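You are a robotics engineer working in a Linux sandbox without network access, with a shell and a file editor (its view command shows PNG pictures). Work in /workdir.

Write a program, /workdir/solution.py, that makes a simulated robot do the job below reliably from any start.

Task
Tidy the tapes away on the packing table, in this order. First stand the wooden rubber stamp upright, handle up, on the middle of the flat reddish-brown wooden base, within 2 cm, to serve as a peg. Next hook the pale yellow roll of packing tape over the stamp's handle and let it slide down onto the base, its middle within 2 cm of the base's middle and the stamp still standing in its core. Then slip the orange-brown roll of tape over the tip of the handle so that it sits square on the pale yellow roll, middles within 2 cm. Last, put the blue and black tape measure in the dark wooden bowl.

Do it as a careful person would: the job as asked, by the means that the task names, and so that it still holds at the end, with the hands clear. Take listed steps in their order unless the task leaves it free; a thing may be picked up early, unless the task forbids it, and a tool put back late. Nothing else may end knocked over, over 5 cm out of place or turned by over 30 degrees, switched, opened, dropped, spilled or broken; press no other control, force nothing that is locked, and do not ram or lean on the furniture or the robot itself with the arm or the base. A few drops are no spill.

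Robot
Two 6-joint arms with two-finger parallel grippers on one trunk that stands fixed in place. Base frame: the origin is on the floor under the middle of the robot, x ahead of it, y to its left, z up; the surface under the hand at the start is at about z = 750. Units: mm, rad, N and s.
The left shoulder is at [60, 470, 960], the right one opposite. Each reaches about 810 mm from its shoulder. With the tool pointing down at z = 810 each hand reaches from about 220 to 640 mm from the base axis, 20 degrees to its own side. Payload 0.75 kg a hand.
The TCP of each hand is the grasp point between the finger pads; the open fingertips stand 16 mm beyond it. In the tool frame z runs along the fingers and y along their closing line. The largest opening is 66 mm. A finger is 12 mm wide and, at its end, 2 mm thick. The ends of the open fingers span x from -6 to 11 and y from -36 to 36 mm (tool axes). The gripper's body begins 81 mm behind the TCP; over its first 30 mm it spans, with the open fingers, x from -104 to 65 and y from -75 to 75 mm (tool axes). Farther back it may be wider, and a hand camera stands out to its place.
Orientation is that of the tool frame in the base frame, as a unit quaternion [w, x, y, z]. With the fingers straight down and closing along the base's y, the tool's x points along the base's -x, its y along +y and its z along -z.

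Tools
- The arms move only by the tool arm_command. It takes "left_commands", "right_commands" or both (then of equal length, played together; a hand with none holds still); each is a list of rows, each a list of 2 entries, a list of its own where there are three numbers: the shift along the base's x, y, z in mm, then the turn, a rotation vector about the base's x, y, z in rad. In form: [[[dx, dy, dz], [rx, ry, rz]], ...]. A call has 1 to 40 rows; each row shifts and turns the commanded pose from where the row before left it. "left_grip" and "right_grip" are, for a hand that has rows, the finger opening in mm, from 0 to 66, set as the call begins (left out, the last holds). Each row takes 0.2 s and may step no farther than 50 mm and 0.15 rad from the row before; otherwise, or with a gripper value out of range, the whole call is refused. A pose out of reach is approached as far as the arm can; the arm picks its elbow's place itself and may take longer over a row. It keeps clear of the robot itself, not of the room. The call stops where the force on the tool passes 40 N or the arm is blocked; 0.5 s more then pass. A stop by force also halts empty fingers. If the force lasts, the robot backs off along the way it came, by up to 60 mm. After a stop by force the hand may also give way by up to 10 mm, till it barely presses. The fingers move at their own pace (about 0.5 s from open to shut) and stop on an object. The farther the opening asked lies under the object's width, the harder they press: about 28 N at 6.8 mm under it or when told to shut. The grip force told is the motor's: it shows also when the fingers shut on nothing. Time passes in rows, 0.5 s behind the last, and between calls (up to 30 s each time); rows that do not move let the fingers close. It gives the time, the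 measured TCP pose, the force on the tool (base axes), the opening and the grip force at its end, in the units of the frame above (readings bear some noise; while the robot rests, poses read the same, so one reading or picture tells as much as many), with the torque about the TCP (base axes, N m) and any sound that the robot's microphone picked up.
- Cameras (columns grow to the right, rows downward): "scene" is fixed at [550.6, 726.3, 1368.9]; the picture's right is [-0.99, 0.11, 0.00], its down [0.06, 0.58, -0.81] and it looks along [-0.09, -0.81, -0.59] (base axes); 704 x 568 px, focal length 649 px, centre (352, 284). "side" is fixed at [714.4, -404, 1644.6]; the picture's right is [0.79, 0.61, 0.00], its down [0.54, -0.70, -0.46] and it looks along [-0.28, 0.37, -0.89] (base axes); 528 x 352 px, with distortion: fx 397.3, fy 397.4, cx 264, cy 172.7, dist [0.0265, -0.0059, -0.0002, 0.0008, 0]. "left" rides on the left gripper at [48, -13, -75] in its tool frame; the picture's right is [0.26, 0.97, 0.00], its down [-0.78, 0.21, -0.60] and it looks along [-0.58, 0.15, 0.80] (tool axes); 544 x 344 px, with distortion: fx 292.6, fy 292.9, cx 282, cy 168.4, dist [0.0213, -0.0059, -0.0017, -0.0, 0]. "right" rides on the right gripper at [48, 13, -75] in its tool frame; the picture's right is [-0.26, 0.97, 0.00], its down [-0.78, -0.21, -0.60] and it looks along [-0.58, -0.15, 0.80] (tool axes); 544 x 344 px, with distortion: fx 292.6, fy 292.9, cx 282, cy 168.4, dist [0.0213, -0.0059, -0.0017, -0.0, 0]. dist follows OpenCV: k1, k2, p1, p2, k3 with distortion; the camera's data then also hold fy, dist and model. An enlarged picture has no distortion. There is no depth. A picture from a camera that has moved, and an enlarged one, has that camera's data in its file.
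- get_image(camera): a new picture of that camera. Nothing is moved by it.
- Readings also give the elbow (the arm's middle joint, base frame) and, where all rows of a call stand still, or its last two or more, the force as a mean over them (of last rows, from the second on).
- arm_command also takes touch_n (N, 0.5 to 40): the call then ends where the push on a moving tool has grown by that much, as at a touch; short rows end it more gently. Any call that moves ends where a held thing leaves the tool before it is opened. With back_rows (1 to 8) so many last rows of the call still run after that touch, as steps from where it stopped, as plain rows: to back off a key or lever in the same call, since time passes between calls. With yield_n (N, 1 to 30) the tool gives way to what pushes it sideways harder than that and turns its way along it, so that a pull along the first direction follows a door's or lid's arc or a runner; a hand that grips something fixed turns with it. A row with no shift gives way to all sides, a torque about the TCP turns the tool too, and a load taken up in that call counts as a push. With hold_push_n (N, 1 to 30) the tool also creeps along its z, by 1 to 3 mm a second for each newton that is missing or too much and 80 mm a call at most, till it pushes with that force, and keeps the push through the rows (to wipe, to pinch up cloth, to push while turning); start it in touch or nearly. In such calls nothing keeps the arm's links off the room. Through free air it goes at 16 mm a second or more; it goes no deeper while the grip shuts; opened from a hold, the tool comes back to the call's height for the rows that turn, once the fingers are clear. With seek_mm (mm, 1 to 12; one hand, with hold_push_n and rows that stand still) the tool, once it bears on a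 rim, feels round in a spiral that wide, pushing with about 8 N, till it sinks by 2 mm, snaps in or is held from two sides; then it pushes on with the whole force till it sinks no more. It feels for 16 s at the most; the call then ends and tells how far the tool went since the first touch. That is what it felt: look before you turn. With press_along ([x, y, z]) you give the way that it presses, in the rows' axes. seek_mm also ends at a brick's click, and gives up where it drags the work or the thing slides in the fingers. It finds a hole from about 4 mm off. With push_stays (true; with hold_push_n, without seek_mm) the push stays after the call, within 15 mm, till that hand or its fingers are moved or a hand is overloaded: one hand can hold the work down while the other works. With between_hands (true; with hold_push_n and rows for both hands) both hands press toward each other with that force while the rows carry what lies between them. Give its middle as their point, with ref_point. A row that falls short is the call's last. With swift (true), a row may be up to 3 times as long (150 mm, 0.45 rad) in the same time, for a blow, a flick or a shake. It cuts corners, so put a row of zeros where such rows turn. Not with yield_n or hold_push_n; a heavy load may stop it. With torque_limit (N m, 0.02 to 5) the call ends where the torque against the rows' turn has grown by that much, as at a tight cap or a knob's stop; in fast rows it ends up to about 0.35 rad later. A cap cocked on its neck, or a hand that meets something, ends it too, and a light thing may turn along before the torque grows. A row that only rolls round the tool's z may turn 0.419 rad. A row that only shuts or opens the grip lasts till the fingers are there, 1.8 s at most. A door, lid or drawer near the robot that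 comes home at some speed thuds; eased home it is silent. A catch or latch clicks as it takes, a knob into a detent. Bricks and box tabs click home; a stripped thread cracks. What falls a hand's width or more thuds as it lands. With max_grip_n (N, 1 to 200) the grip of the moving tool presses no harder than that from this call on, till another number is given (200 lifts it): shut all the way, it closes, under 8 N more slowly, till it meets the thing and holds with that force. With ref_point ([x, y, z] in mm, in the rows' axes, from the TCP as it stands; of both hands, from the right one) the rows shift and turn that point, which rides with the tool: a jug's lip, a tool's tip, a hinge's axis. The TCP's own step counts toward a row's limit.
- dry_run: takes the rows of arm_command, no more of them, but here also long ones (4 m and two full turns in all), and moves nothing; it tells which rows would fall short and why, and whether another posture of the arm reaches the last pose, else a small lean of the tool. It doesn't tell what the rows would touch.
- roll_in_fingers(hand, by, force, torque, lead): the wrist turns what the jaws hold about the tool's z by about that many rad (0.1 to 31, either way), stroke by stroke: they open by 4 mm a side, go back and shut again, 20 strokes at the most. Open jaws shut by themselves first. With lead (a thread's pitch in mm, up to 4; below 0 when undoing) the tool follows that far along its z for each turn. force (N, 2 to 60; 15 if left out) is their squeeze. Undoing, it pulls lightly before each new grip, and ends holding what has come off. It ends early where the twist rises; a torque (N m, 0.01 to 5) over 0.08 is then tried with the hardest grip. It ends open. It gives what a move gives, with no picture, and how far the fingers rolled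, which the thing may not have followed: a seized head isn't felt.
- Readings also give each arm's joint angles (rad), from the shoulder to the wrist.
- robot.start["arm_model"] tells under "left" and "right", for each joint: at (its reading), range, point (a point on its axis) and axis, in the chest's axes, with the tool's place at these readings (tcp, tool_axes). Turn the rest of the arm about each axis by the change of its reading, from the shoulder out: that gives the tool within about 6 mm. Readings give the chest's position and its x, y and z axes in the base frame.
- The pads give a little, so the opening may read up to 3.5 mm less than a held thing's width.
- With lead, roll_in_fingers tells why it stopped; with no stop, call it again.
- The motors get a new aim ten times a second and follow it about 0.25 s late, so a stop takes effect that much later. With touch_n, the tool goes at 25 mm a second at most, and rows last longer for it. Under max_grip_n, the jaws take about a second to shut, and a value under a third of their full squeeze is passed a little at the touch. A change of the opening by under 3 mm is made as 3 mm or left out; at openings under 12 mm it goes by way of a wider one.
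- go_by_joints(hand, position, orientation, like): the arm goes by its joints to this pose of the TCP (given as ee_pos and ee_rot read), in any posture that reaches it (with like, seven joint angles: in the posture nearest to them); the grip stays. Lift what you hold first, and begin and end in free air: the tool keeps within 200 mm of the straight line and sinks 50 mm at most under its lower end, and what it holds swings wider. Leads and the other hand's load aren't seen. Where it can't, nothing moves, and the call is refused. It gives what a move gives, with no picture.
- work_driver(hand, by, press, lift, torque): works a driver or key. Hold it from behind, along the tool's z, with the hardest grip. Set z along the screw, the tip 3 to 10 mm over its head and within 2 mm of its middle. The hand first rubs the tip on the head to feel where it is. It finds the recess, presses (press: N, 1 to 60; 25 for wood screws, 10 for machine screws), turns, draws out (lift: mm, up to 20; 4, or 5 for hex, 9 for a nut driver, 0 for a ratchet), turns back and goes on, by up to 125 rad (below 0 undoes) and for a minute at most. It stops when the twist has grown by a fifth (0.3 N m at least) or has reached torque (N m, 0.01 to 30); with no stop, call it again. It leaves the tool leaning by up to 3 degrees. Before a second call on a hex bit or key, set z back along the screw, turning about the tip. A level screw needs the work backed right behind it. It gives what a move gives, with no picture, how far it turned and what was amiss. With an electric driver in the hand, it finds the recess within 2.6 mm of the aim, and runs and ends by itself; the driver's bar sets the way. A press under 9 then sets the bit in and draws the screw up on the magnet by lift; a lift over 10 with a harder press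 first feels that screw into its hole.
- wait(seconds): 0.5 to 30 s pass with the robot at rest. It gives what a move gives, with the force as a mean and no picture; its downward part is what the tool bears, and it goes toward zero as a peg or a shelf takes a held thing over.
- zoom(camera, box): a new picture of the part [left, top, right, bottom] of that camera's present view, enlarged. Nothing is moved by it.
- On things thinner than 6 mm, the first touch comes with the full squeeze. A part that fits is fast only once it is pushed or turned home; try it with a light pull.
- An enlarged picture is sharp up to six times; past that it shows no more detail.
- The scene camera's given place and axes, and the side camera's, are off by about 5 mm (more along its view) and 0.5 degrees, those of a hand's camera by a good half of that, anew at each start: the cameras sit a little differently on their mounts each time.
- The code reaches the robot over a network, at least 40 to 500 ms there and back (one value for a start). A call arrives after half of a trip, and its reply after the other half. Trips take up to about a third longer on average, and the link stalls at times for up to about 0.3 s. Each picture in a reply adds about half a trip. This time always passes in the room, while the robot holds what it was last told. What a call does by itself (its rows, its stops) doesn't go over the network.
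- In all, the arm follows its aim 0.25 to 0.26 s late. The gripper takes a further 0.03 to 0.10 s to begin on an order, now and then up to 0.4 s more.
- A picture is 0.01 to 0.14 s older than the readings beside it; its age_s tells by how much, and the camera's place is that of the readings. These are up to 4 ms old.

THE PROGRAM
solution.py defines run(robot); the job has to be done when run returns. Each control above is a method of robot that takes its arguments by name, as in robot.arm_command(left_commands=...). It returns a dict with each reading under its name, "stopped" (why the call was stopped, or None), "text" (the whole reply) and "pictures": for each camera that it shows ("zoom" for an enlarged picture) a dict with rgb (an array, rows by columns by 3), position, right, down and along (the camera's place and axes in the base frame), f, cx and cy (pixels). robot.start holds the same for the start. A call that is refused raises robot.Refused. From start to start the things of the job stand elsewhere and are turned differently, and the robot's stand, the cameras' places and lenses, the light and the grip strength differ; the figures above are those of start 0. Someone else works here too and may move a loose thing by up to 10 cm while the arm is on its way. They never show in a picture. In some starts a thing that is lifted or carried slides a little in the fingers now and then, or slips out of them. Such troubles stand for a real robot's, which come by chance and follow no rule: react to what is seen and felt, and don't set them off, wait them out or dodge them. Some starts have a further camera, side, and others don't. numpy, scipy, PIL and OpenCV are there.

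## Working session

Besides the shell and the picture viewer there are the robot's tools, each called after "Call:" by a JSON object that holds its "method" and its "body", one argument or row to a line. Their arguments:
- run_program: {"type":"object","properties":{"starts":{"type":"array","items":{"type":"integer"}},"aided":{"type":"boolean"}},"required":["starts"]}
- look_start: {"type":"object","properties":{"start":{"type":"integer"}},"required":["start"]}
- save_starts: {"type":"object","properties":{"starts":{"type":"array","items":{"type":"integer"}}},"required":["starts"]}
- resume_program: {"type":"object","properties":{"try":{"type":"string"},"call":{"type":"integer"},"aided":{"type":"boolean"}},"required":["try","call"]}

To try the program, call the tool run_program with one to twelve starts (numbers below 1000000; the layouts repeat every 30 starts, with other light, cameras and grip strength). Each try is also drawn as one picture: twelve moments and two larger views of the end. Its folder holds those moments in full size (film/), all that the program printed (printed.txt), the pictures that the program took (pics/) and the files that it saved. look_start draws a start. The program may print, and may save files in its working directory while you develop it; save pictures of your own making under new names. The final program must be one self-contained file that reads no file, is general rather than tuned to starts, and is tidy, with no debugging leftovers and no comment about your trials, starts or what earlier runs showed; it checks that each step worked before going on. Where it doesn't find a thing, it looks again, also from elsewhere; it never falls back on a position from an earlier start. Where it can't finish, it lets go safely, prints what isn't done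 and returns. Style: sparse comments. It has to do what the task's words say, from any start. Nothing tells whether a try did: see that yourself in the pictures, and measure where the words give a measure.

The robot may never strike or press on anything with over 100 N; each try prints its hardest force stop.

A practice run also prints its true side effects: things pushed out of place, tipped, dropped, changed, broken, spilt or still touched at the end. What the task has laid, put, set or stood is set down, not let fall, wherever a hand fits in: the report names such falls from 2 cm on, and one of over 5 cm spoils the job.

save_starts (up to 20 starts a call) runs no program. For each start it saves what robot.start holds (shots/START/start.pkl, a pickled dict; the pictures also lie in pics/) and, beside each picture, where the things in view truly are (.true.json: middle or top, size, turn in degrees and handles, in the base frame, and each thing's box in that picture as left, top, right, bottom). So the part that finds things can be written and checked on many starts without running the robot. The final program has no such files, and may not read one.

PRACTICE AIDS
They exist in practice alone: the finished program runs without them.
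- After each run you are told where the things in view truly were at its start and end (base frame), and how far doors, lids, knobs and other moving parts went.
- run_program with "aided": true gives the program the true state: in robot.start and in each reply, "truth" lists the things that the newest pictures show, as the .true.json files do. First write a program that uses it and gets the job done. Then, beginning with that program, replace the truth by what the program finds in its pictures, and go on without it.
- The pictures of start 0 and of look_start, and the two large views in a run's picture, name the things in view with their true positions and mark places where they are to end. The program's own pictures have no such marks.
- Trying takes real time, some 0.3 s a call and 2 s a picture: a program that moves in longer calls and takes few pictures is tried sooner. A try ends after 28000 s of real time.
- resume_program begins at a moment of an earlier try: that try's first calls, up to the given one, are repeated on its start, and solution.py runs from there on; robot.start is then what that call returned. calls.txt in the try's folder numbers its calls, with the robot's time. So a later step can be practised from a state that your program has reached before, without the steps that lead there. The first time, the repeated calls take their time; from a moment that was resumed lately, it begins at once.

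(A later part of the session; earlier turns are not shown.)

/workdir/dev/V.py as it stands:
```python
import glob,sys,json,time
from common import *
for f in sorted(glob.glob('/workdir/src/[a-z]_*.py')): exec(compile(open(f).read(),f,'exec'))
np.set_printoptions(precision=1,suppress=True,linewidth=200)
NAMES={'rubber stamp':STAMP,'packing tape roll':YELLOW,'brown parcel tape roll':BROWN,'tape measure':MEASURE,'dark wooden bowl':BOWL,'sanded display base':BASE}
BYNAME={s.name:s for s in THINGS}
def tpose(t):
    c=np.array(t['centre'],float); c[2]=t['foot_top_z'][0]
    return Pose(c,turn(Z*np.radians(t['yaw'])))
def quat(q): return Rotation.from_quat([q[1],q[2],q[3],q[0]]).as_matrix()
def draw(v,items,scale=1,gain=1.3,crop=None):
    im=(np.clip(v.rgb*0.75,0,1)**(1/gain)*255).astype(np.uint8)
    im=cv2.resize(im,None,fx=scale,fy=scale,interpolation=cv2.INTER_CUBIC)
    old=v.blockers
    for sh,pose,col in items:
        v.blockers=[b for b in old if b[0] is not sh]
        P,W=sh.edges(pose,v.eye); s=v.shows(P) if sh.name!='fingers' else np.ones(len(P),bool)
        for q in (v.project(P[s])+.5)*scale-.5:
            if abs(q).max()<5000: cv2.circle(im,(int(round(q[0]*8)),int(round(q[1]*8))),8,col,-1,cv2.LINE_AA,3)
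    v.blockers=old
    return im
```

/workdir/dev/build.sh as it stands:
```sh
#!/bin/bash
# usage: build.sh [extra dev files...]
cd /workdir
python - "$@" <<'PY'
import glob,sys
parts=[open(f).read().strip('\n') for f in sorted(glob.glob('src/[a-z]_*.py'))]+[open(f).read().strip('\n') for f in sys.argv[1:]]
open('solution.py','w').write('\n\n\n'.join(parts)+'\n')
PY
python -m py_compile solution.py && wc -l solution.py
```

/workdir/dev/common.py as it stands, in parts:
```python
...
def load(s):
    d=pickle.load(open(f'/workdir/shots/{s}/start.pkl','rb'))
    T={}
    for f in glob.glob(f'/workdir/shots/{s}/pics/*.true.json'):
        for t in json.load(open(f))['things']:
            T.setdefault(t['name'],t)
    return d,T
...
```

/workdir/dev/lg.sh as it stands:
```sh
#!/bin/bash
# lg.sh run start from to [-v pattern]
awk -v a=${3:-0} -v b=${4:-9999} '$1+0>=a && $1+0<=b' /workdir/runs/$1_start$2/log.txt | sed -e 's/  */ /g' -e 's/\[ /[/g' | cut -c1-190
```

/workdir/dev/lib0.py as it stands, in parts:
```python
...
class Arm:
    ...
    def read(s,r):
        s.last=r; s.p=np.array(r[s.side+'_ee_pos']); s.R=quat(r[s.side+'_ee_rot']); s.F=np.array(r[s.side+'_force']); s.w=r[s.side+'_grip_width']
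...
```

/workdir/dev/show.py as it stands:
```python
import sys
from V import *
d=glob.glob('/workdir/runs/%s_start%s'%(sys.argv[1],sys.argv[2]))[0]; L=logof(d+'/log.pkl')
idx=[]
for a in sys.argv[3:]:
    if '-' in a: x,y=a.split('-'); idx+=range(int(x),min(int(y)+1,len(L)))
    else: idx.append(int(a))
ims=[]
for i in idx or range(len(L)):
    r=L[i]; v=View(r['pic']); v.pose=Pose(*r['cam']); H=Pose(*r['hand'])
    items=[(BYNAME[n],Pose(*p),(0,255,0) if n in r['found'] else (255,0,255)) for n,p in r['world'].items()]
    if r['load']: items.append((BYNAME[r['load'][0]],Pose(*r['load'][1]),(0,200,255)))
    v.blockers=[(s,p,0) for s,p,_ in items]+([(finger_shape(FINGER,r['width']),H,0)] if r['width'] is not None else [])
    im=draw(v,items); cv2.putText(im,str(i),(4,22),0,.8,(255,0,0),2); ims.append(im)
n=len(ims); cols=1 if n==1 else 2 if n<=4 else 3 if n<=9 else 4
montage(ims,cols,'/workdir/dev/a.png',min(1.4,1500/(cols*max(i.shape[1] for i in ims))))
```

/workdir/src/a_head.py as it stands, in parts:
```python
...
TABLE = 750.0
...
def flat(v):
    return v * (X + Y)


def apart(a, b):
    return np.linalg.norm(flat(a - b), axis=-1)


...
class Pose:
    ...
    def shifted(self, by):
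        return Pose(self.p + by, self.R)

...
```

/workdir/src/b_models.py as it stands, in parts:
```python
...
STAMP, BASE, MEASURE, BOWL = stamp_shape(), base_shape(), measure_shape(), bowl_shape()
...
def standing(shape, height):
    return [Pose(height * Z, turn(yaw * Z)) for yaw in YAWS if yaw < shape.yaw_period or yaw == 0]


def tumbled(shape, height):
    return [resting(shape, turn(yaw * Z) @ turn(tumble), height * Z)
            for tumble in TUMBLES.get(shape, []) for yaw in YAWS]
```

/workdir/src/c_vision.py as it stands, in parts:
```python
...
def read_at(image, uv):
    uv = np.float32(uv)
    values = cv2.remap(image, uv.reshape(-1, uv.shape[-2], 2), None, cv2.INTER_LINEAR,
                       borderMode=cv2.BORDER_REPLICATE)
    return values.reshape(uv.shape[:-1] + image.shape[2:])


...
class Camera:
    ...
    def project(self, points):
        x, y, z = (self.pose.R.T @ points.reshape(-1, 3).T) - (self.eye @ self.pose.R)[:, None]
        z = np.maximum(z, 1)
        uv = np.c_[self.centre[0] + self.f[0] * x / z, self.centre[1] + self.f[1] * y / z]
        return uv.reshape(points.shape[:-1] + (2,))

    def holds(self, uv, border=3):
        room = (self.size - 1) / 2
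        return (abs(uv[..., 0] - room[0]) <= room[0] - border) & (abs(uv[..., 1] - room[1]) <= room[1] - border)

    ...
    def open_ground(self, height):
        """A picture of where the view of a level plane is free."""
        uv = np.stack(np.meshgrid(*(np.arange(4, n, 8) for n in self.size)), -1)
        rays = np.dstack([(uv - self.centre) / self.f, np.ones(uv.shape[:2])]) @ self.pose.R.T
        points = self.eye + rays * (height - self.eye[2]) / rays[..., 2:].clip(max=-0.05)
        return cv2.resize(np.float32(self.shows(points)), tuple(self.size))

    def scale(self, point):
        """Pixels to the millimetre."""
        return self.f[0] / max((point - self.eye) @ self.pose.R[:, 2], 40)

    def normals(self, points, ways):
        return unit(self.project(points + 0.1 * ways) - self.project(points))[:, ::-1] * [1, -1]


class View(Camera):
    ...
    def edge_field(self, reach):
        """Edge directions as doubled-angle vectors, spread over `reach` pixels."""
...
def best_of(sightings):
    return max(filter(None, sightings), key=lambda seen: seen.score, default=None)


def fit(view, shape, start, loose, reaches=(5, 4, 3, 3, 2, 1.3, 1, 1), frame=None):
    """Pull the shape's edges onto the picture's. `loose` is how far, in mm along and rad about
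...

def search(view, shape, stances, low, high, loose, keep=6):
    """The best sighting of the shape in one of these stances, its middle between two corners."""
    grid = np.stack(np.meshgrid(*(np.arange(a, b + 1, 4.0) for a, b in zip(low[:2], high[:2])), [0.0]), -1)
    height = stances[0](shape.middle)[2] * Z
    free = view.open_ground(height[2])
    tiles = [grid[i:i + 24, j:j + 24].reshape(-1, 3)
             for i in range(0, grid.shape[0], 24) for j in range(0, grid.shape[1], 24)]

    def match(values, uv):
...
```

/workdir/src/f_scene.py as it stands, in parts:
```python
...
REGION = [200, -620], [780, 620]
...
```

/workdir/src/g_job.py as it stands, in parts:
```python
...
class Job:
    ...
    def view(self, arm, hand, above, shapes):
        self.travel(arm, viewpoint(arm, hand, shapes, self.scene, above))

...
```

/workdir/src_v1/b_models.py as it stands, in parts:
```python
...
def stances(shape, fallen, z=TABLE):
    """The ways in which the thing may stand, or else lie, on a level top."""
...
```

```bash
cd /workdir; python - <<'E'
p='src/c_vision.py'; s=open(p).read()
i=s.index('def search(')
s=s[:i]+'''def promise(view, free, shape, stance, places):
    """For each of these places close together, how like the shape in this stance the picture is there."""
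    def mean(values, uv):
        shown = read_at(free, uv) * view.holds(uv)
        return np.sum(values * shown, 1) / (0.8 * shown.sum(1) + 0.2 * shown.shape[1])

    here = places.mean(0)
    pose, shifts = stance.shifted(here - flat(stance(shape.middle))), (places - here)[:, None]
    spots = {c: view.project(p + shifts) for c, p in view.spots(shape, pose).items() if len(p)}
    scores = np.zeros(len(places))
    if spots:
        likeness = [read_at(view.likeness(colour), uv) for colour, uv in spots.items()]
        colour = mean(np.hstack(likeness), np.hstack(list(spots.values())))
        fair = colour > max(0.6 * colour.max(), 0.1)
        if fair.any():
            field = view.edge_field(float(np.clip(2 ** round(np.log2(2.5 * view.scale(pose(shape.middle)))), 1, 8)))
            points, ways = shape.edges(pose, view.eye)
            nx, ny = view.normals(points, ways).T
            uv = view.project(points + shifts[fair])
            edges = np.sum(read_at(field, uv) * np.c_[nx * nx - ny * ny, 2 * nx * ny], 2)
            scores[fair] = mean(edges, uv) * np.sqrt(colour[fair])
    return scores


def search(view, shape, stances, low, high, loose, keep=6):
    """The best sighting of the shape in one of these stances, its middle between two corners."""
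    grid = np.stack(np.meshgrid(*(np.arange(a, b + 1, 4.0) for a, b in zip(low[:2], high[:2])), [0.0]), -1)
    height = stances[0](shape.middle)[2] * Z
    free = view.open_ground(height[2])
    tiles = [grid[i:i + 24, j:j + 24].reshape(-1, 3)
             for i in range(0, grid.shape[0], 24) for j in range(0, grid.shape[1], 24)]
    tiles = [tile[view.holds(view.project(tile + height), -35 * view.scale(tile[0] + height))] for tile in tiles]
    tiles = [tile for tile in tiles if len(tile)]
    if len(tiles) > 8 and len(stances) > 1:
        samples = stances[::int(len(stances) ** 0.5) | 1]
        tiles.sort(key=lambda tile: -max(promise(view, free, shape, s, tile).max() for s in samples))
        tiles = tiles[:8]
    guesses = []
    for tile in tiles:
        for stance in stances:
            scores = promise(view, free, shape, stance, tile)
            for _ in range(2):
                place = tile[scores.argmax()]
                if scores.max() > 0.02:
                    guesses.append((scores.max(), stance.shifted(place - flat(stance(shape.middle)))))
                scores[apart(tile, place) < 10] = 0
    chosen = []
    for _, pose in sorted(guesses, key=lambda guess: -guess[0]):
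        if len(chosen) < keep and sum(apart(pose.p, other.p) < 20 for other in chosen) <= keep / 2:
            chosen.append(pose)
    return best_of(fit(view, shape, pose, loose) for pose in chosen)
'''
open(p,'w').write(s)
E
cd dev; cat > t15.py <<'E'
from V import *
out=[]
for s in range(int(sys.argv[1]),int(sys.argv[2])):
    st=pickle.load(open('/workdir/shots/%d/start.pkl'%s,'rb')); v=View(st['pictures']['scene'])
    T=json.load(open(glob.glob('/workdir/shots/%d/pics/*scene.true.json'%s)[0])); T=T if isinstance(T,list) else T.get('things',T)
    T={NAMES[t['name']]:t for t in T if t['name'] in NAMES and 'centre' in t}
    line='%2d'%s; t0=time.time()
    for sh in (STAMP,MEASURE):
        g=search(v,sh,standing(sh,TABLE),*REGION,[50,50,1,.005,.005,.3]); ok=apart(g.pose.p,np.array(T[sh]['centre']))<30
        v.blockers=[(sh,g.pose,8)]
        f=search(v,sh,standing(sh,TABLE)+tumbled(sh,TABLE),*REGION,[50,50,5,.15,.15,.3],keep=16); v.blockers=[]
        line+='  %s %.2f %s | false %.2f/%.2f/%.2f at %s'%(sh.name[:5],g.score,'' if ok else 'WRONG',f.outline,f.colour,f.score,f.pose(sh.middle).round())
    print(line,'%.0fs'%(time.time()-t0))
E
export OMP_NUM_THREADS=1; (python t15.py 0 10 & python t15.py 20 30; wait) | cut -c1-170
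```

```text
20  stamp 0.71  | false 0.54/0.49/0.38 at [511. 230. 773.]  tape  0.75  | false 0.55/0.44/0.36 at [ 459. -193.  765.] 19s
21  stamp 0.70  | false 0.56/0.92/0.47 at [ 427. -257.  787.]  tape  0.79  | false 0.70/0.42/0.45 at [449.  39. 787.] 19s
22  stamp 0.69  | false 0.46/0.78/0.40 at [388. 160. 787.]  tape  0.90  | false 0.51/0.83/0.44 at [452. 416. 786.] 19s
23  stamp 0.67  | false 0.69/0.98/0.55 at [695. 256. 773.]  tape  0.67  | false 0.51/0.80/0.46 at [ 269. -405.  784.] 19s
24  stamp 0.68  | false 0.46/0.91/0.44 at [ 412. -258.  787.]  tape  0.85  | false 0.61/0.99/0.57 at [379. 395. 785.] 18s
25  stamp 0.75  | false 0.52/0.78/0.46 at [ 383. -451.  788.]  tape  0.75  | false 0.52/0.49/0.37 at [386. 191. 765.] 19s
26  stamp 0.73  | false 0.45/0.68/0.37 at [538.  66. 766.]  tape  0.78  | false 0.50/0.45/0.34 at [385. -67. 767.] 16s
27  stamp 0.72  | false 0.77/0.58/0.58 at [739. 318. 773.]  tape  0.83  | false 0.81/0.98/0.72 at [553. 363. 786.] 19s
28  stamp 0.78  | false 0.53/0.69/0.43 at [573. 235. 773.]  tape  0.93  | false 0.55/0.66/0.44 at [306. 315. 785.] 16s
29  stamp 0.73  | false 0.58/0.77/0.51 at [629. 476. 773.]  tape  0.91  | false 0.85/0.67/0.69 at [368. 404. 786.] 19s
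 0  stamp 0.70  | false 0.49/0.72/0.41 at [597.  -8. 774.]  tape  0.64  | false 0.66/0.48/0.46 at [ 209. -460.  786.] 18s
 1  stamp 0.69  | false 0.50/0.73/0.43 at [547.  23. 766.]  tape  0.70  | false 0.57/0.80/0.51 at [209. -69. 786.] 20s
 2  stamp 0.76  | false 0.61/0.59/0.46 at [309. 309. 775.]  tape  0.80  | false 0.53/0.70/0.39 at [500. 459. 785.] 17s
 3  stamp 0.75  | false 0.55/0.81/0.50 at [487. 495. 787.]  tape  0.73  | false 0.82/0.81/0.62 at [312. 325. 786.] 15s
 4  stamp 0.72  | false 0.43/0.87/0.40 at [ 378. -383.  787.]  tape  0.86  | false 0.54/0.98/0.49 at [454. 372. 786.] 19s
 5  stamp 0.72  | false 0.51/0.93/0.44 at [ 441. -350.  787.]  tape  0.71  | false 0.76/0.80/0.63 at [355. 350. 786.] 19s
 6  stamp 0.69  | false 0.44/0.97/0.43 at [700. 239. 773.]  tape  0.63  | false 0.59/0.44/0.39 at [ 455. -247.  765.] 20s
 7  stamp 0.73  | false 0.53/0.67/0.43 at [354.  96. 774.]  tape  0.93  | false 0.55/0.88/0.52 at [351. 219. 786.] 18s
 8  stamp 0.73  | false 0.49/0.93/0.47 at [609. 304. 787.]  tape  0.64  | false 0.61/0.41/0.39 at [332. 207. 765.] 19s
 9  stamp 0.67  | false 0.46/0.90/0.44 at [668. 569. 773.]  tape  0.78  | false 0.59/0.50/0.42 at [317.  54. 765.] 18s
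```

```bash
cd /workdir; dev/build.sh dev/x_debug.py
```

```text
1359 solution.py
```

Call:
{"method": "run_program", "body": {
  "starts": [0,17,2,3],
  "aided": true
}}

```text
start 0: the program ran to its end; ended at 507 s after 245 calls; force stops 0; side effects: none; picture: runs/014_start0/film.png
truly, at the start (base frame, mm): rubber stamp middle [542.0, -340.0, 789.0], turned 90.0 degrees; sanded display base middle [428.0, -77.0, 760.0], turned 45.0 degrees; packing tape roll middle [393.0, -251.0, 774.0], turned 14.0 degrees; brown parcel tape roll middle [408.0, 103.0, 774.0], turned -49.0 degrees; tape measure middle [402.0, 325.0, 783.0], turned 43.0 degrees; wood bowl top [689.0, 111.0, 757.0], turned -4.0 degrees; dark red pen middle [627.0, -37.0, 757.0], turned 78.0 degrees; dark wooden bowl middle [689.0, 111.0, 778.0], turned -4.0 degrees
truly, at the end (base frame, mm): rubber stamp middle [429.0, -76.0, 809.0], turned 119.0 degrees; sanded display base middle [428.0, -77.0, 760.0], turned 45.0 degrees; packing tape roll middle [430.0, -74.0, 794.0], turned -52.0 degrees; brown parcel tape roll middle [425.0, -72.0, 842.0], turned -10.0 degrees; tape measure middle [688.0, 110.0, 801.0], turned 150.0 degrees; wood bowl top [688.0, 110.0, 757.0], turned -3.0 degrees
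Trying again: the stamp is not where it was.
Trying again: the stamp is not where it was.
Trying again: the stamp is not where it was.
Trying again: the stamp is not where it was.
Trying again: the yellow roll could not be made out.
Trying again: the yellow roll could not be made out.
All done.

start 17: the program ran to its end; ended at 152 s after 73 calls; force stops 0; side effects: none; picture: runs/014_start17/film.png
truly, at the start (base frame, mm): rubber stamp middle [462.0, -245.0, 789.0], turned 90.0 degrees; sanded display base middle [422.0, 3.0, 760.0], turned -103.0 degrees; packing tape roll middle [347.0, -176.0, 774.0], turned -103.0 degrees; brown parcel tape roll middle [433.0, 134.0, 774.0], turned 103.0 degrees; tape measure middle [419.0, 372.0, 783.0], turned -14.0 degrees; wood bowl top [554.0, 316.0, 757.0], turned 10.0 degrees; dark wooden bowl middle [554.0, 316.0, 778.0], turned 10.0 degrees; dark red pen middle [577.0, 63.0, 757.0], turned 78.0 degrees
truly, at the end (base frame, mm): rubber stamp middle [424.0, 3.0, 809.0], turned 166.0 degrees; sanded display base middle [422.0, 3.0, 760.0], turned -103.0 degrees; packing tape roll middle [426.0, 6.0, 794.0], turned 162.0 degrees; brown parcel tape roll middle [358.0, 190.0, 774.0], turned 101.0 degrees; tape measure middle [419.0, 372.0, 783.0], turned -14.0 degrees; wood bowl top [554.0, 316.0, 757.0], turned 10.0 degrees; dark red pen middle [577.0, 63.0, 757.0], turned 78.0 degrees; dark wooden bowl middle [554.0, 316.0, 778.0], turned 10.0 degrees; white wrapping sheet middle [697.0, -119.0, 751.0], its own corners [[767.0, -358.0, 751.0], [886.0, 45.0, 751.0], [627.0, 121.0, 752.0], [508.0, -282.0, 750.0]], 100% lying open; white wrapping sheet middle [706.0, -128.0,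 751.0], its own corners [[786.0, -364.0, 751.0], [888.0, 43.0, 751.0], [626.0, 109.0, 751.0], [524.0, -299.0, 750.0]], 100% lying open; white wrapping sheet middle [715.0, -122.0, 750.0], its own corners [[806.0, -354.0, 750.0], [889.0, 57.0, 750.0], [624.0, 111.0, 750.0], [541.0, -301.0, 750.0]], 100% lying open; white wrapping sheet middle [722.0, -128.0, 750.0], its own corners [[823.0, -356.0, 750.0], [888.0, 59.0, 750.0], [621.0, 101.0, 750.0], [556.0, -314.0, 750.0]], 100% lying open
Trying again: the brown roll is not where it was.
Giving up: the brown roll cannot be grasped where it lies.
Not done: set the brown roll on the yellow one; put the tape measure in the bowl.

start 2: the program ran to its end; ended at 307 s after 136 calls; force stops 0; side effects: none; picture: runs/014_start2/film.png
truly, at the start (base frame, mm): rubber stamp middle [310.0, -276.0, 789.0], turned 90.0 degrees; sanded display base middle [332.0, 77.0, 760.0], turned -54.0 degrees; packing tape roll middle [309.0, -151.0, 774.0], turned 25.0 degrees; brown parcel tape roll middle [343.0, 331.0, 774.0], turned -22.0 degrees; tape measure middle [489.0, 472.0, 783.0], turned -15.0 degrees; wood bowl top [629.0, 259.0, 757.0], turned 30.0 degrees; dark wooden bowl middle [629.0, 259.0, 778.0], turned 30.0 degrees; dark red pen middle [577.0, 113.0, 757.0], turned 78.0 degrees
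truly, at the end (base frame, mm): rubber stamp middle [334.0, 80.0, 809.0], turned -150.0 degrees; sanded display base middle [332.0, 77.0, 760.0], turned -54.0 degrees; packing tape roll middle [334.0, 80.0, 794.0], turned -68.0 degrees; brown parcel tape roll middle [336.0, 80.0, 842.0], turned -1.0 degrees; tape measure middle [630.0, 259.0, 801.0], turned -164.0 degrees; wood bowl top [629.0, 259.0, 757.0], turned 30.0 degrees
Trying again: the stamp is not where it was.
All done.

start 3: the program ran to its end; ended at 299 s after 126 calls; force stops 0; side effects: none; picture: runs/014_start3/film.png
truly, at the start (base frame, mm): rubber stamp middle [299.0, -281.0, 789.0], turned 90.0 degrees; sanded display base middle [365.0, 40.0, 760.0], turned 80.0 degrees; packing tape roll middle [384.0, -105.0, 774.0], turned -165.0 degrees; brown parcel tape roll middle [340.0, 188.0, 774.0], turned 40.0 degrees; tape measure middle [304.0, 328.0, 783.0], turned -7.0 degrees; wood bowl top [447.0, 403.0, 757.0], turned 175.0 degrees; dark wooden bowl middle [447.0, 403.0, 778.0], turned 175.0 degrees; dark red pen middle [527.0, 63.0, 757.0], turned 78.0 degrees; white wrapping sheet middle [647.0, -119.0, 751.0], its own corners [[717.0, -359.0, 751.0], [836.0, 44.0, 751.0], [577.0, 121.0, 752.0], [458.0, -282.0, 750.0]], 100% lying open; white wrapping sheet middle [656.0, -128.0, 751.0], its own corners [[736.0, -364.0, 751.0], [838.0, 43.0, 751.0], [576.0, 108.0, 751.0], [474.0, -299.0, 750.0]], 100% lying open; white wrapping sheet middle [665.0, -122.0, 750.0], its own corners [[755.0, -355.0, 750.0], [839.0, 57.0, 750.0], [575.0, 111.0, 750.0], [491.0, -301.0, 750.0]], 100% lying open; white wrapping sheet middle [672.0, -128.0, 750.0], its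 own corners [[772.0, -357.0, 750.0], [838.0, 58.0, 750.0], [572.0, 101.0, 750.0], [506.0, -314.0, 750.0]], 100% lying open; carving wrapped in paper middle [574.0, -364.0, 766.0], turned 174.0 degrees
truly, at the end (base frame, mm): rubber stamp middle [375.0, 41.0, 809.0], turned -150.0 degrees; sanded display base middle [365.0, 40.0, 760.0], turned 80.0 degrees; packing tape roll middle [378.0, 40.0, 794.0], turned 153.0 degrees; brown parcel tape roll middle [377.0, 41.0, 842.0], turned 68.0 degrees; tape measure middle [448.0, 404.0, 801.0], turned 123.0 degrees; wood bowl top [448.0, 404.0, 757.0], turned 176.0 degrees; dark wooden bowl middle [448.0, 404.0, 778.0], turned 176.0 degrees; pale pink wrapping sheet middle [582.0, -480.0, 755.0], its own corners [[703.0, -549.0, 751.0], [693.0, -393.0, 763.0], [462.0, -411.0, 758.0], [472.0, -565.0, 756.0]], 100% lying open; carving wrapped in paper middle [574.0, -364.0, 766.0], turned 174.0 degrees; pale pink wrapping sheet middle [604.0, -511.0, 764.0], its own corners [[669.0, -635.0, 764.0], [695.0, -407.0, 776.0], [538.0, -388.0, 781.0], [513.0, -615.0, 750.0]], 100% lying open
All done.
```

```bash
cd /workdir/dev; ./lg.sh 014 0 | grep -v ' mv ' | head -100
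```

```text
000 #0 world base [428 -88 760] bowl [692 104 778] stamp [545 -355 789] yello [393 -266 774] brown [407 95 774] tape [401 319 784] missing []
000 PICK stamp
004 #1 stamp 0.87/0.84/1.00 | dtilt [1.1 1.5 -0.9] doff [3.3 -13.3 0.9]
008 #2 stamp 0.88/0.84/0.71 | dtilt [0.1 -0. -0.7] doff [-1. 0.8 -0.9]
011 TRUE stamp [543, -340, 818] yaw 90 tilt 0 foot 779
012 #3 | dtilt [0. 0. 0.] doff [0. 0. 0.]
012 load [6.3 0.1 25.3] d [-0.1 0.1 -0.1] tilt 0.2 0.90/0.80/0.85
012 PLACE right
013 TRUE stamp [544, -340, 859] yaw 90 tilt 0 foot 820
014 TRUE stamp [344, -54, 864] yaw 119 tilt 0 foot 825
015 TRUE stamp [343, -52, 853] yaw 119 tilt 0 foot 814
016 #4 base 0.97/0.92/0.37 | dtilt [-0.4 0.1 -1. ] doff [-0.4 0. 1.3]
016 load [6.4 0.2 25.1] d [0. 0. -0.2] tilt 0.8 0.89/0.78/0.86 REL dist 90 err [1.6 -0.3 -1.9] true tilt 0
017 TRUE stamp [428, -77, 832] yaw 120 tilt 2 foot 792
018 TRUE stamp [428, -78, 824] yaw 120 tilt 1 foot 785
019 #5 base 0.99/0.98/0.25 | dtilt [0.2 0.1 0.1] doff [-0.6 0.4 1.1]
019 load [6.6 0.1 25.4] d [0.3 -0.1 0.3] tilt 0.2 0.83/0.87/0.85 REL dist 1 err [1.1 -0. -0.1] true tilt 1
020 TRUE stamp [428, -78, 820] yaw 120 tilt 1 foot 780
021 #6 | dtilt [0. 0. 0.] doff [0. 0. 0.]
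021 load [6.7 0.1 25.5] d [0. 0. 0.] tilt 0.1 0.84/0.87/0.85
022 TRUE stamp [430, -75, 809] yaw 119 tilt 0 foot 770
025 INSPECT stamp
028 #7 base 0.96/0.95/0.92 stamp 0.80/0.96/1.00 | dtilt [0.7 -0.4 -0.1] doff [1.1 -1.8 0.3]
028 world base [429 -87 760] bowl [692 104 778] yello [393 -266 774] brown [407 95 774] tape [401 319 784] stamp [430 -85 809]
028 PICK yellow roll
032 #8 yello 0.83/0.98/1.00 | dtilt [-0.1 0.2 0.2] doff [-0.6 -0.7 -2.2]
036 #9 base 0.94/0.95/0.45 yello 0.91/0.91/0.32 stamp 0.79/0.87/0.90 | dtilt [0.2 -0.3 0.4] doff [-0.4 0.6 0.8]
039 TRUE yello [394, -251, 801] yaw 13 tilt 1 foot 777
040 #10 | dtilt [0. 0. 0.] doff [0. 0. 0.]
040 load [6.4 44.5 14.2] d [0.5 0.6 -3.2] tilt 2.6 0.92/0.55/0.17
040 PLACE right
041 TRUE yello [396, -252, 898] yaw 13 tilt 0 foot 874
042 TRUE yello [349, -21, 898] yaw -30 tilt 4 foot 870
043 #11 base 0.96/0.93/0.20 stamp 0.86/0.92/0.89 | dtilt [-0.3 -0.3 -0.1] doff [1.4 -0.8 0.5]
043 load [4.5 44.6 14.6] d [-1.9 0.2 0.4] tilt 2.2 0.88/0.45/0.17 REL dist 99 err [1.6 1.2 1.6] true tilt 4
044 TRUE yello [430, -73, 899] yaw -30 tilt 2 foot 873
045 TRUE yello [431, -75, 864] yaw -30 tilt 2 foot 838
046 hunt stamp True stamp [432 -86 809]
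046 #12 stamp 0.97/0.38/0.23 | dtilt [0.2 0. 0. ] doff [-0. -0.5 3.5]
046 load [5. 43.8 15.5] d [0.6 -0.8 0.9] tilt 2.3 0.89/0.70/0.17 REL dist 3 err [-0.1 3.6 5.6] true tilt 2
047 TRUE yello [433, -71, 859] yaw -30 tilt 1 foot 834
047 HOOK right
048 TRUE yello [428, -81, 826] yaw -29 tilt 15 foot 787
049 hunt stamp True stamp [468 -115 809]
049 #13 stamp 0.97/0.82/0.11 | dtilt [0. 0. 0.] doff [-0.1 -0.1 -0. ]
049 load [4.3 43.4 16.8] d [-0.8 -0.4 1.3] tilt 14.2 0.94/0.66/0.15 REL dist 44 err [45.1 5.3 3.4] true tilt 15
049 TROUBLE the stamp is not where it was
049 RECOVER
050 TRUE yello [430, -82, 919] yaw -29 tilt 15 foot 880
050 STOPOVERS yellow roll
050 PLACE right
051 TRUE yello [391, -251, 907] yaw 17 tilt 2 foot 880
052 TRUE yello [387, -252, 810] yaw 17 tilt 1 foot 784
053 #14 | dtilt [0. 0. 0.] doff [0. 0. 0.]
053 load [5.1 44. 15.6] d [0.9 0.6 -1.2] tilt 1.6 0.91/0.58/0.16
054 TRUE yello [390, -250, 806] yaw 18 tilt 2 foot 779
055 TRUE yello [391, -249, 780] yaw 18 tilt 2 foot 753
056 #15 | dtilt [0. 0. 0.] doff [0. 0. 0.]
056 load [5.1 44. 15.6] d [-0. -0. -0.1] tilt 0.4 0.93/0.58/0.17
057 TRUE yello [392, -250, 778] yaw 20 tilt 2 foot 753
058 TRUE yello [393, -246, 774] yaw 19 tilt 0 foot 750
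061 INSPECT yellow roll
066 #16 yello 0.83/0.97/1.00 | dtilt [0.1 0.8 -0.1] doff [0.9 -1.6 -4.9]
066 world base [428 -87 760] bowl [692 104 778] brown [407 95 774] tape [401 319 784] stamp [468 -115 809] yello [396 -262 774]
066 PICK stamp
070 hunt stamp True stamp [430 -90 809]
070 #17 stamp 0.82/0.89/0.86 | dtilt [0. -0.3 -0. ] doff [-0.3 -0.4 1. ]
070 TROUBLE the stamp is not where it was
070 RECOVER
070 PICK yellow roll
074 #18 yello 0.83/0.97/1.00 | dtilt [-0.3 -0. 0. ] doff [-0.1 -0.1 -1.3]
078 #19 base 0.94/0.95/0.43 stamp 0.76/0.89/0.81 yello 0.91/0.90/0.30 | dtilt [0.2 -0.2 0.5] doff [-0.3 1. 1.3]
081 TRUE yello [393, -247, 800] yaw 19 tilt 0 foot 776
082 #20 | dtilt [0. 0. 0.] doff [0. 0. 0.]
082 load [7.4 44.2 16.2] d [1.5 0.3 -2.8] tilt 2.4 0.90/0.61/0.19
082 PLACE right
083 TRUE yello [396, -247, 897] yaw 23 tilt 1 foot 872
084 TRUE yello [363, -3, 892] yaw -28 tilt 5 foot 862
085 #21 base 0.95/0.86/0.19 stamp 0.86/0.90/0.87 | dtilt [-0.3 -0.2 -0.5] doff [0.3 -0.2 0.5]
085 load [6.4 43.6 24. ] d [-1. -0.6 7.8] tilt 4.0 0.86/0.42/0.15 REL dist 99 err [-0.3 1.6 0.6] true tilt 5
086 TRUE yello [430, -73, 899] yaw -27 tilt 1 foot 873
087 TRUE yello [430, -74, 858] yaw -27 tilt 1 foot 833
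088 hunt stamp True stamp [431 -88 809]
088 #22 stamp 0.88/0.51/0.33 | dtilt [-0.6 -0. 0.1] doff [-0.6 -0. 2.4]
088 load [6.2 43.5 24.2] d [-0.2 -0.1 0.2] tilt 0.7 0.94/0.64/0.15 REL dist 2 err [-0.5 2.1 4. ] true tilt 1
089 TRUE yello [430, -74, 854] yaw -28 tilt 1 foot 829
089 HOOK right
090 TRUE yello [427, -80, 820] yaw -28 tilt 16 foot 784
091 hunt stamp True stamp [517 -133 789]
091 #23 stamp 0.81/0.95/0.21 | dtilt [-1.7 1. 0. ] doff [-0.3 0.9 0.7]
091 load [6. 43.4 29.4] d [-0.2 -0.2 5.2] tilt 13.3 0.95/0.69/0.13 REL dist 98 err [84. 49. 23.] true tilt 16
091 TROUBLE the stamp is not where it was
091 RECOVER
092 TRUE yello [429, -80, 893] yaw -28 tilt 16 foot 856
092 STOPOVERS yellow roll
092 PLACE right
093 TRUE yello [391, -249, 887] yaw 4 tilt 4 foot 859
094 TRUE yello [389, -251, 809] yaw 4 tilt 3 foot 783
095 #24 | dtilt [0. 0. 0.] doff [0. 0. 0.]
095 load [6.2 43.3 30. ] d [0.3 -0. 0.5] tilt 0.4 0.84/0.73/0.16
```

```bash
cd /workdir/dev; python show.py 014 0 11-13 21-23; ./lg.sh 014 0 100 | grep  -e TROUBLE -e hunt -e '#' -e REL -e cpu| tail -n +4 | cut -c1-150 | tail -42
```

```text
155 #40 stamp 0.99/0.35/0.28 | dtilt [-0.1 0. 0. ] doff [-0. 0. 0.5]
155 load [5.1 43.5 18.3] d [-1.7 -0.5 2.1] tilt 12.8 0.88/0.57/0.18 REL dist 15 err [-1.1 1.6 3.5] true tilt 13
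166 hunt stamp True stamp [429 -90 809]
166 #41 base 0.91/0.69/0.46 yello 0.84/0.90/0.75 stamp 0.79/0.80/0.72 | dtilt [0.3 0.1 -0.1] doff [0.8 -0.4 -4.4]
170 #42 brown 0.79/0.75/0.92 yello 0.74/0.93/0.37 | dtilt [-0.1 -1.6 0.3] doff [2.7 -4. 0.3]
174 #43 brown 0.93/0.93/0.35 | dtilt [0.6 0.7 -0.1] doff [-1.9 3.1 0.7]
178 #44 | dtilt [0. 0. 0.] doff [0. 0. 0.]
181 #45 stamp 0.80/0.87/0.63 yello 0.82/0.94/0.48 | dtilt [0.8 1.4 0.3] doff [-0.7 2.3 -0.4]
181 load [8.2 43.1 15.4] d [0.1 0. -0.3] tilt 3.3 0.82/0.52/0.20 REL dist 107 err [-0.8 0.6 0.1] true tilt 3
184 #46 | dtilt [0. 0. 0.] doff [0. 0. 0.]
184 TROUBLE the yellow roll could not be made out
187 #47 stamp 0.83/0.88/0.54 yello 0.85/0.96/0.34 | dtilt [0.5 0.6 0.1] doff [3.1 0.9 -1.2]
187 load [9.1 44.2 12. ] d [0.4 0.6 -0.9] tilt 1.7 0.87/0.44/0.19 REL dist 98 err [-2.7 1.8 3.7] true tilt 2
190 #48 | dtilt [0. 0. 0.] doff [0. 0. 0.]
190 TROUBLE the yellow roll could not be made out
193 #49 stamp 0.83/0.92/0.56 yello 0.82/0.94/0.35 | dtilt [0.1 0.4 0. ] doff [1.3 0. 0. ]
193 load [8.2 43.6 13.8] d [-1. -0.3 1.6] tilt 0.3 0.84/0.58/0.17 REL dist 99 err [-4.8 -0.2 2.1] true tilt 3
196 #50 | dtilt [0. 0. 0.] doff [0. 0. 0.]
198 #51 | dtilt [0. 0. 0.] doff [0. 0. 0.]
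205 #52 base 0.93/0.92/0.35 brown 0.85/0.95/0.78 | dtilt [-0.9 -0.8 0.3] doff [-1.6 -1.2 0.2]
209 #53 tape 0.69/0.84/0.84 | dtilt [-1. -0.7 -1.3] doff [-9.3 -2. -1.8]
213 #54 tape 0.80/0.96/0.43 | dtilt [-0.7 0.1 -1.6] doff [2.1 -5.6 -2.2]
218 #55 | dtilt [0. 0. 0.] doff [0. 0. 0.]
223 hunt bowl False bowl [692 104 778]
223 #56 bowl 0.58/0.79/0.38 | dtilt [3.8 0.9 0.2] doff [13.3 3.1 -0.6]
223 load [9. -1. 18.8] d [0.9 -0.1 -0.1] tilt 4.0 0.80/0.77/0.59 REL dist 112 err [12.3 -8.5 -2.6] true tilt 8
226 hunt bowl False bowl [678 100 778]
226 #57 bowl 0.92/0.64/0.21 | dtilt [0.8 1.5 0. ] doff [-11.6 -7.7 0.4]
226 load [12.8 -0.4 22.4] d [3.8 0.6 3.6] tilt 3.2 0.83/0.78/0.56 REL dist 13 err [2.8 -2.3 1.7] true tilt 4
230 #58 bowl 0.90/0.63/0.42 | dtilt [1. 0.9 -0. ] doff [-1.2 -3.9 -0.7]
230 load [12.9 -0.3 22.4] d [0.1 0.1 -0. ] tilt 1.7 0.82/0.64/0.52 REL dist 6 err [0.1 -0.1 -0. ] true tilt 3
238 hunt tape True tape [685 99 797]
238 #59 bowl 0.99/0.61/0.39 tape 0.69/0.81/0.59 | dtilt [0.7 0.2 0.1] doff [1.2 -0.2 -0.1]
240 hunt base True base [429 -88 760]
240 hunt bowl True bowl [691 103 778]
240 hunt stamp True stamp [466 -69 809]
240 hunt yello True yello [430 -84 794]
240 hunt brown True brown [425 -84 842]
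240 hunt tape True tape [693 94 797]
240 #60 world base [429 -88 760] bowl [691 103 778] stamp [466 -69 809] yello [430 -84 794] brown [425 -84 842] tape [693 94 797] missing []
244 #61 base 0.92/0.89/0.32 brown 0.84/0.96/0.76 | dtilt [-0.1 -0.3 0.1] doff [-0.4 0.4 0.3]
245 cpu 150
```

View /workdir/dev/a.png

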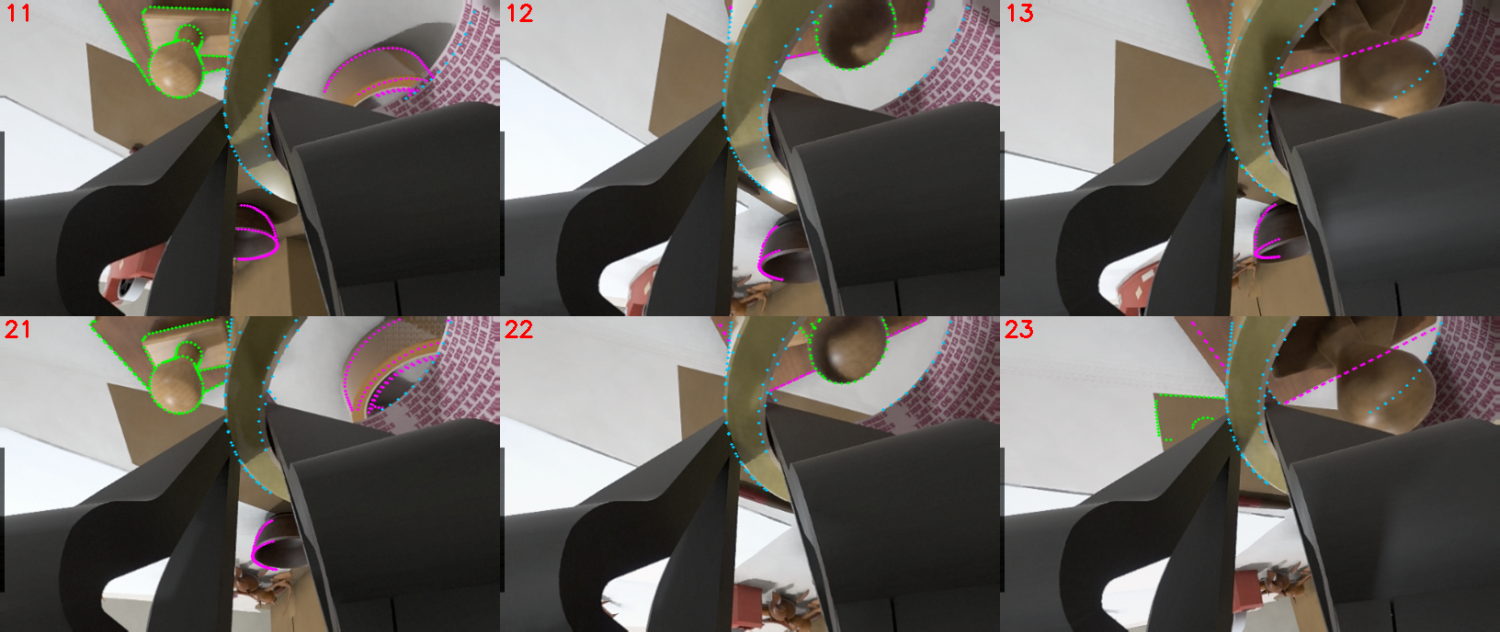

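```bash
cd /workdir/dev; python show.py 014 0 45 46 51 56 57 58 59 60 52; ./lg.sh 014 17 55 | tail -22
```

```text
063 PICK brown roll
064 mv r 2 [2 3 40] -> [332. 2. 895.4] F [-1 0 -9] w 65.7 
065 mv r 29 [-50 -494 130] -> [284.6 -486.4 1049.9] F [-5 2 -8] w 65.7 
066 mv l 3 [0 0 0] -> [287.5 488.8 1049.8] F [1 0 -1] w 66.0 
067 mv l 21 [147 -264 -175] -> [430.8 228.9 872.7] F [-10 5 1] w 66.0 
068 hunt brown True brown [440 121 774]
068 #17 brown 0.87/0.92/1.00 | dtilt [2.5 0.7 -0.1] doff [0.4 -12.6 -5.2]
069 mv l 3 [0 0 0] -> [431.2 228.1 872.6] F [-3 2 3] w 35.0 
070 mv l 7 [52 -83 -24] -> [483.4 147.1 848. ] F [-12 9 0] w 35.0 
070 TRUE brown [381, 173, 774] yaw 101 tilt 0 foot 750
071 mv l 2 [-3 -1 -18] -> [483.7 143.8 833.4] F [3 -1 5] w 35.0 
071 TRUE brown [358, 190, 774] yaw 101 tilt 0 foot 750
072 hunt brown True brown~9 [773 -246 782]
072 #18 brown~ 0.81/0.70/0.45 | dtilt [0. -0. -0.2] doff [0.2 -0. 0. ]
072 TROUBLE the brown roll is not where it was
072 RECOVER
073 mv l 3 [0 0 0] -> [481.7 144.1 830.6] F [-12 6 2] w 47.1 
073 PICK brown roll
073 STOPOVERS brown roll
073 PICK brown roll
073 TROUBLE the brown roll cannot be grasped where it lies
073 cpu 47
```

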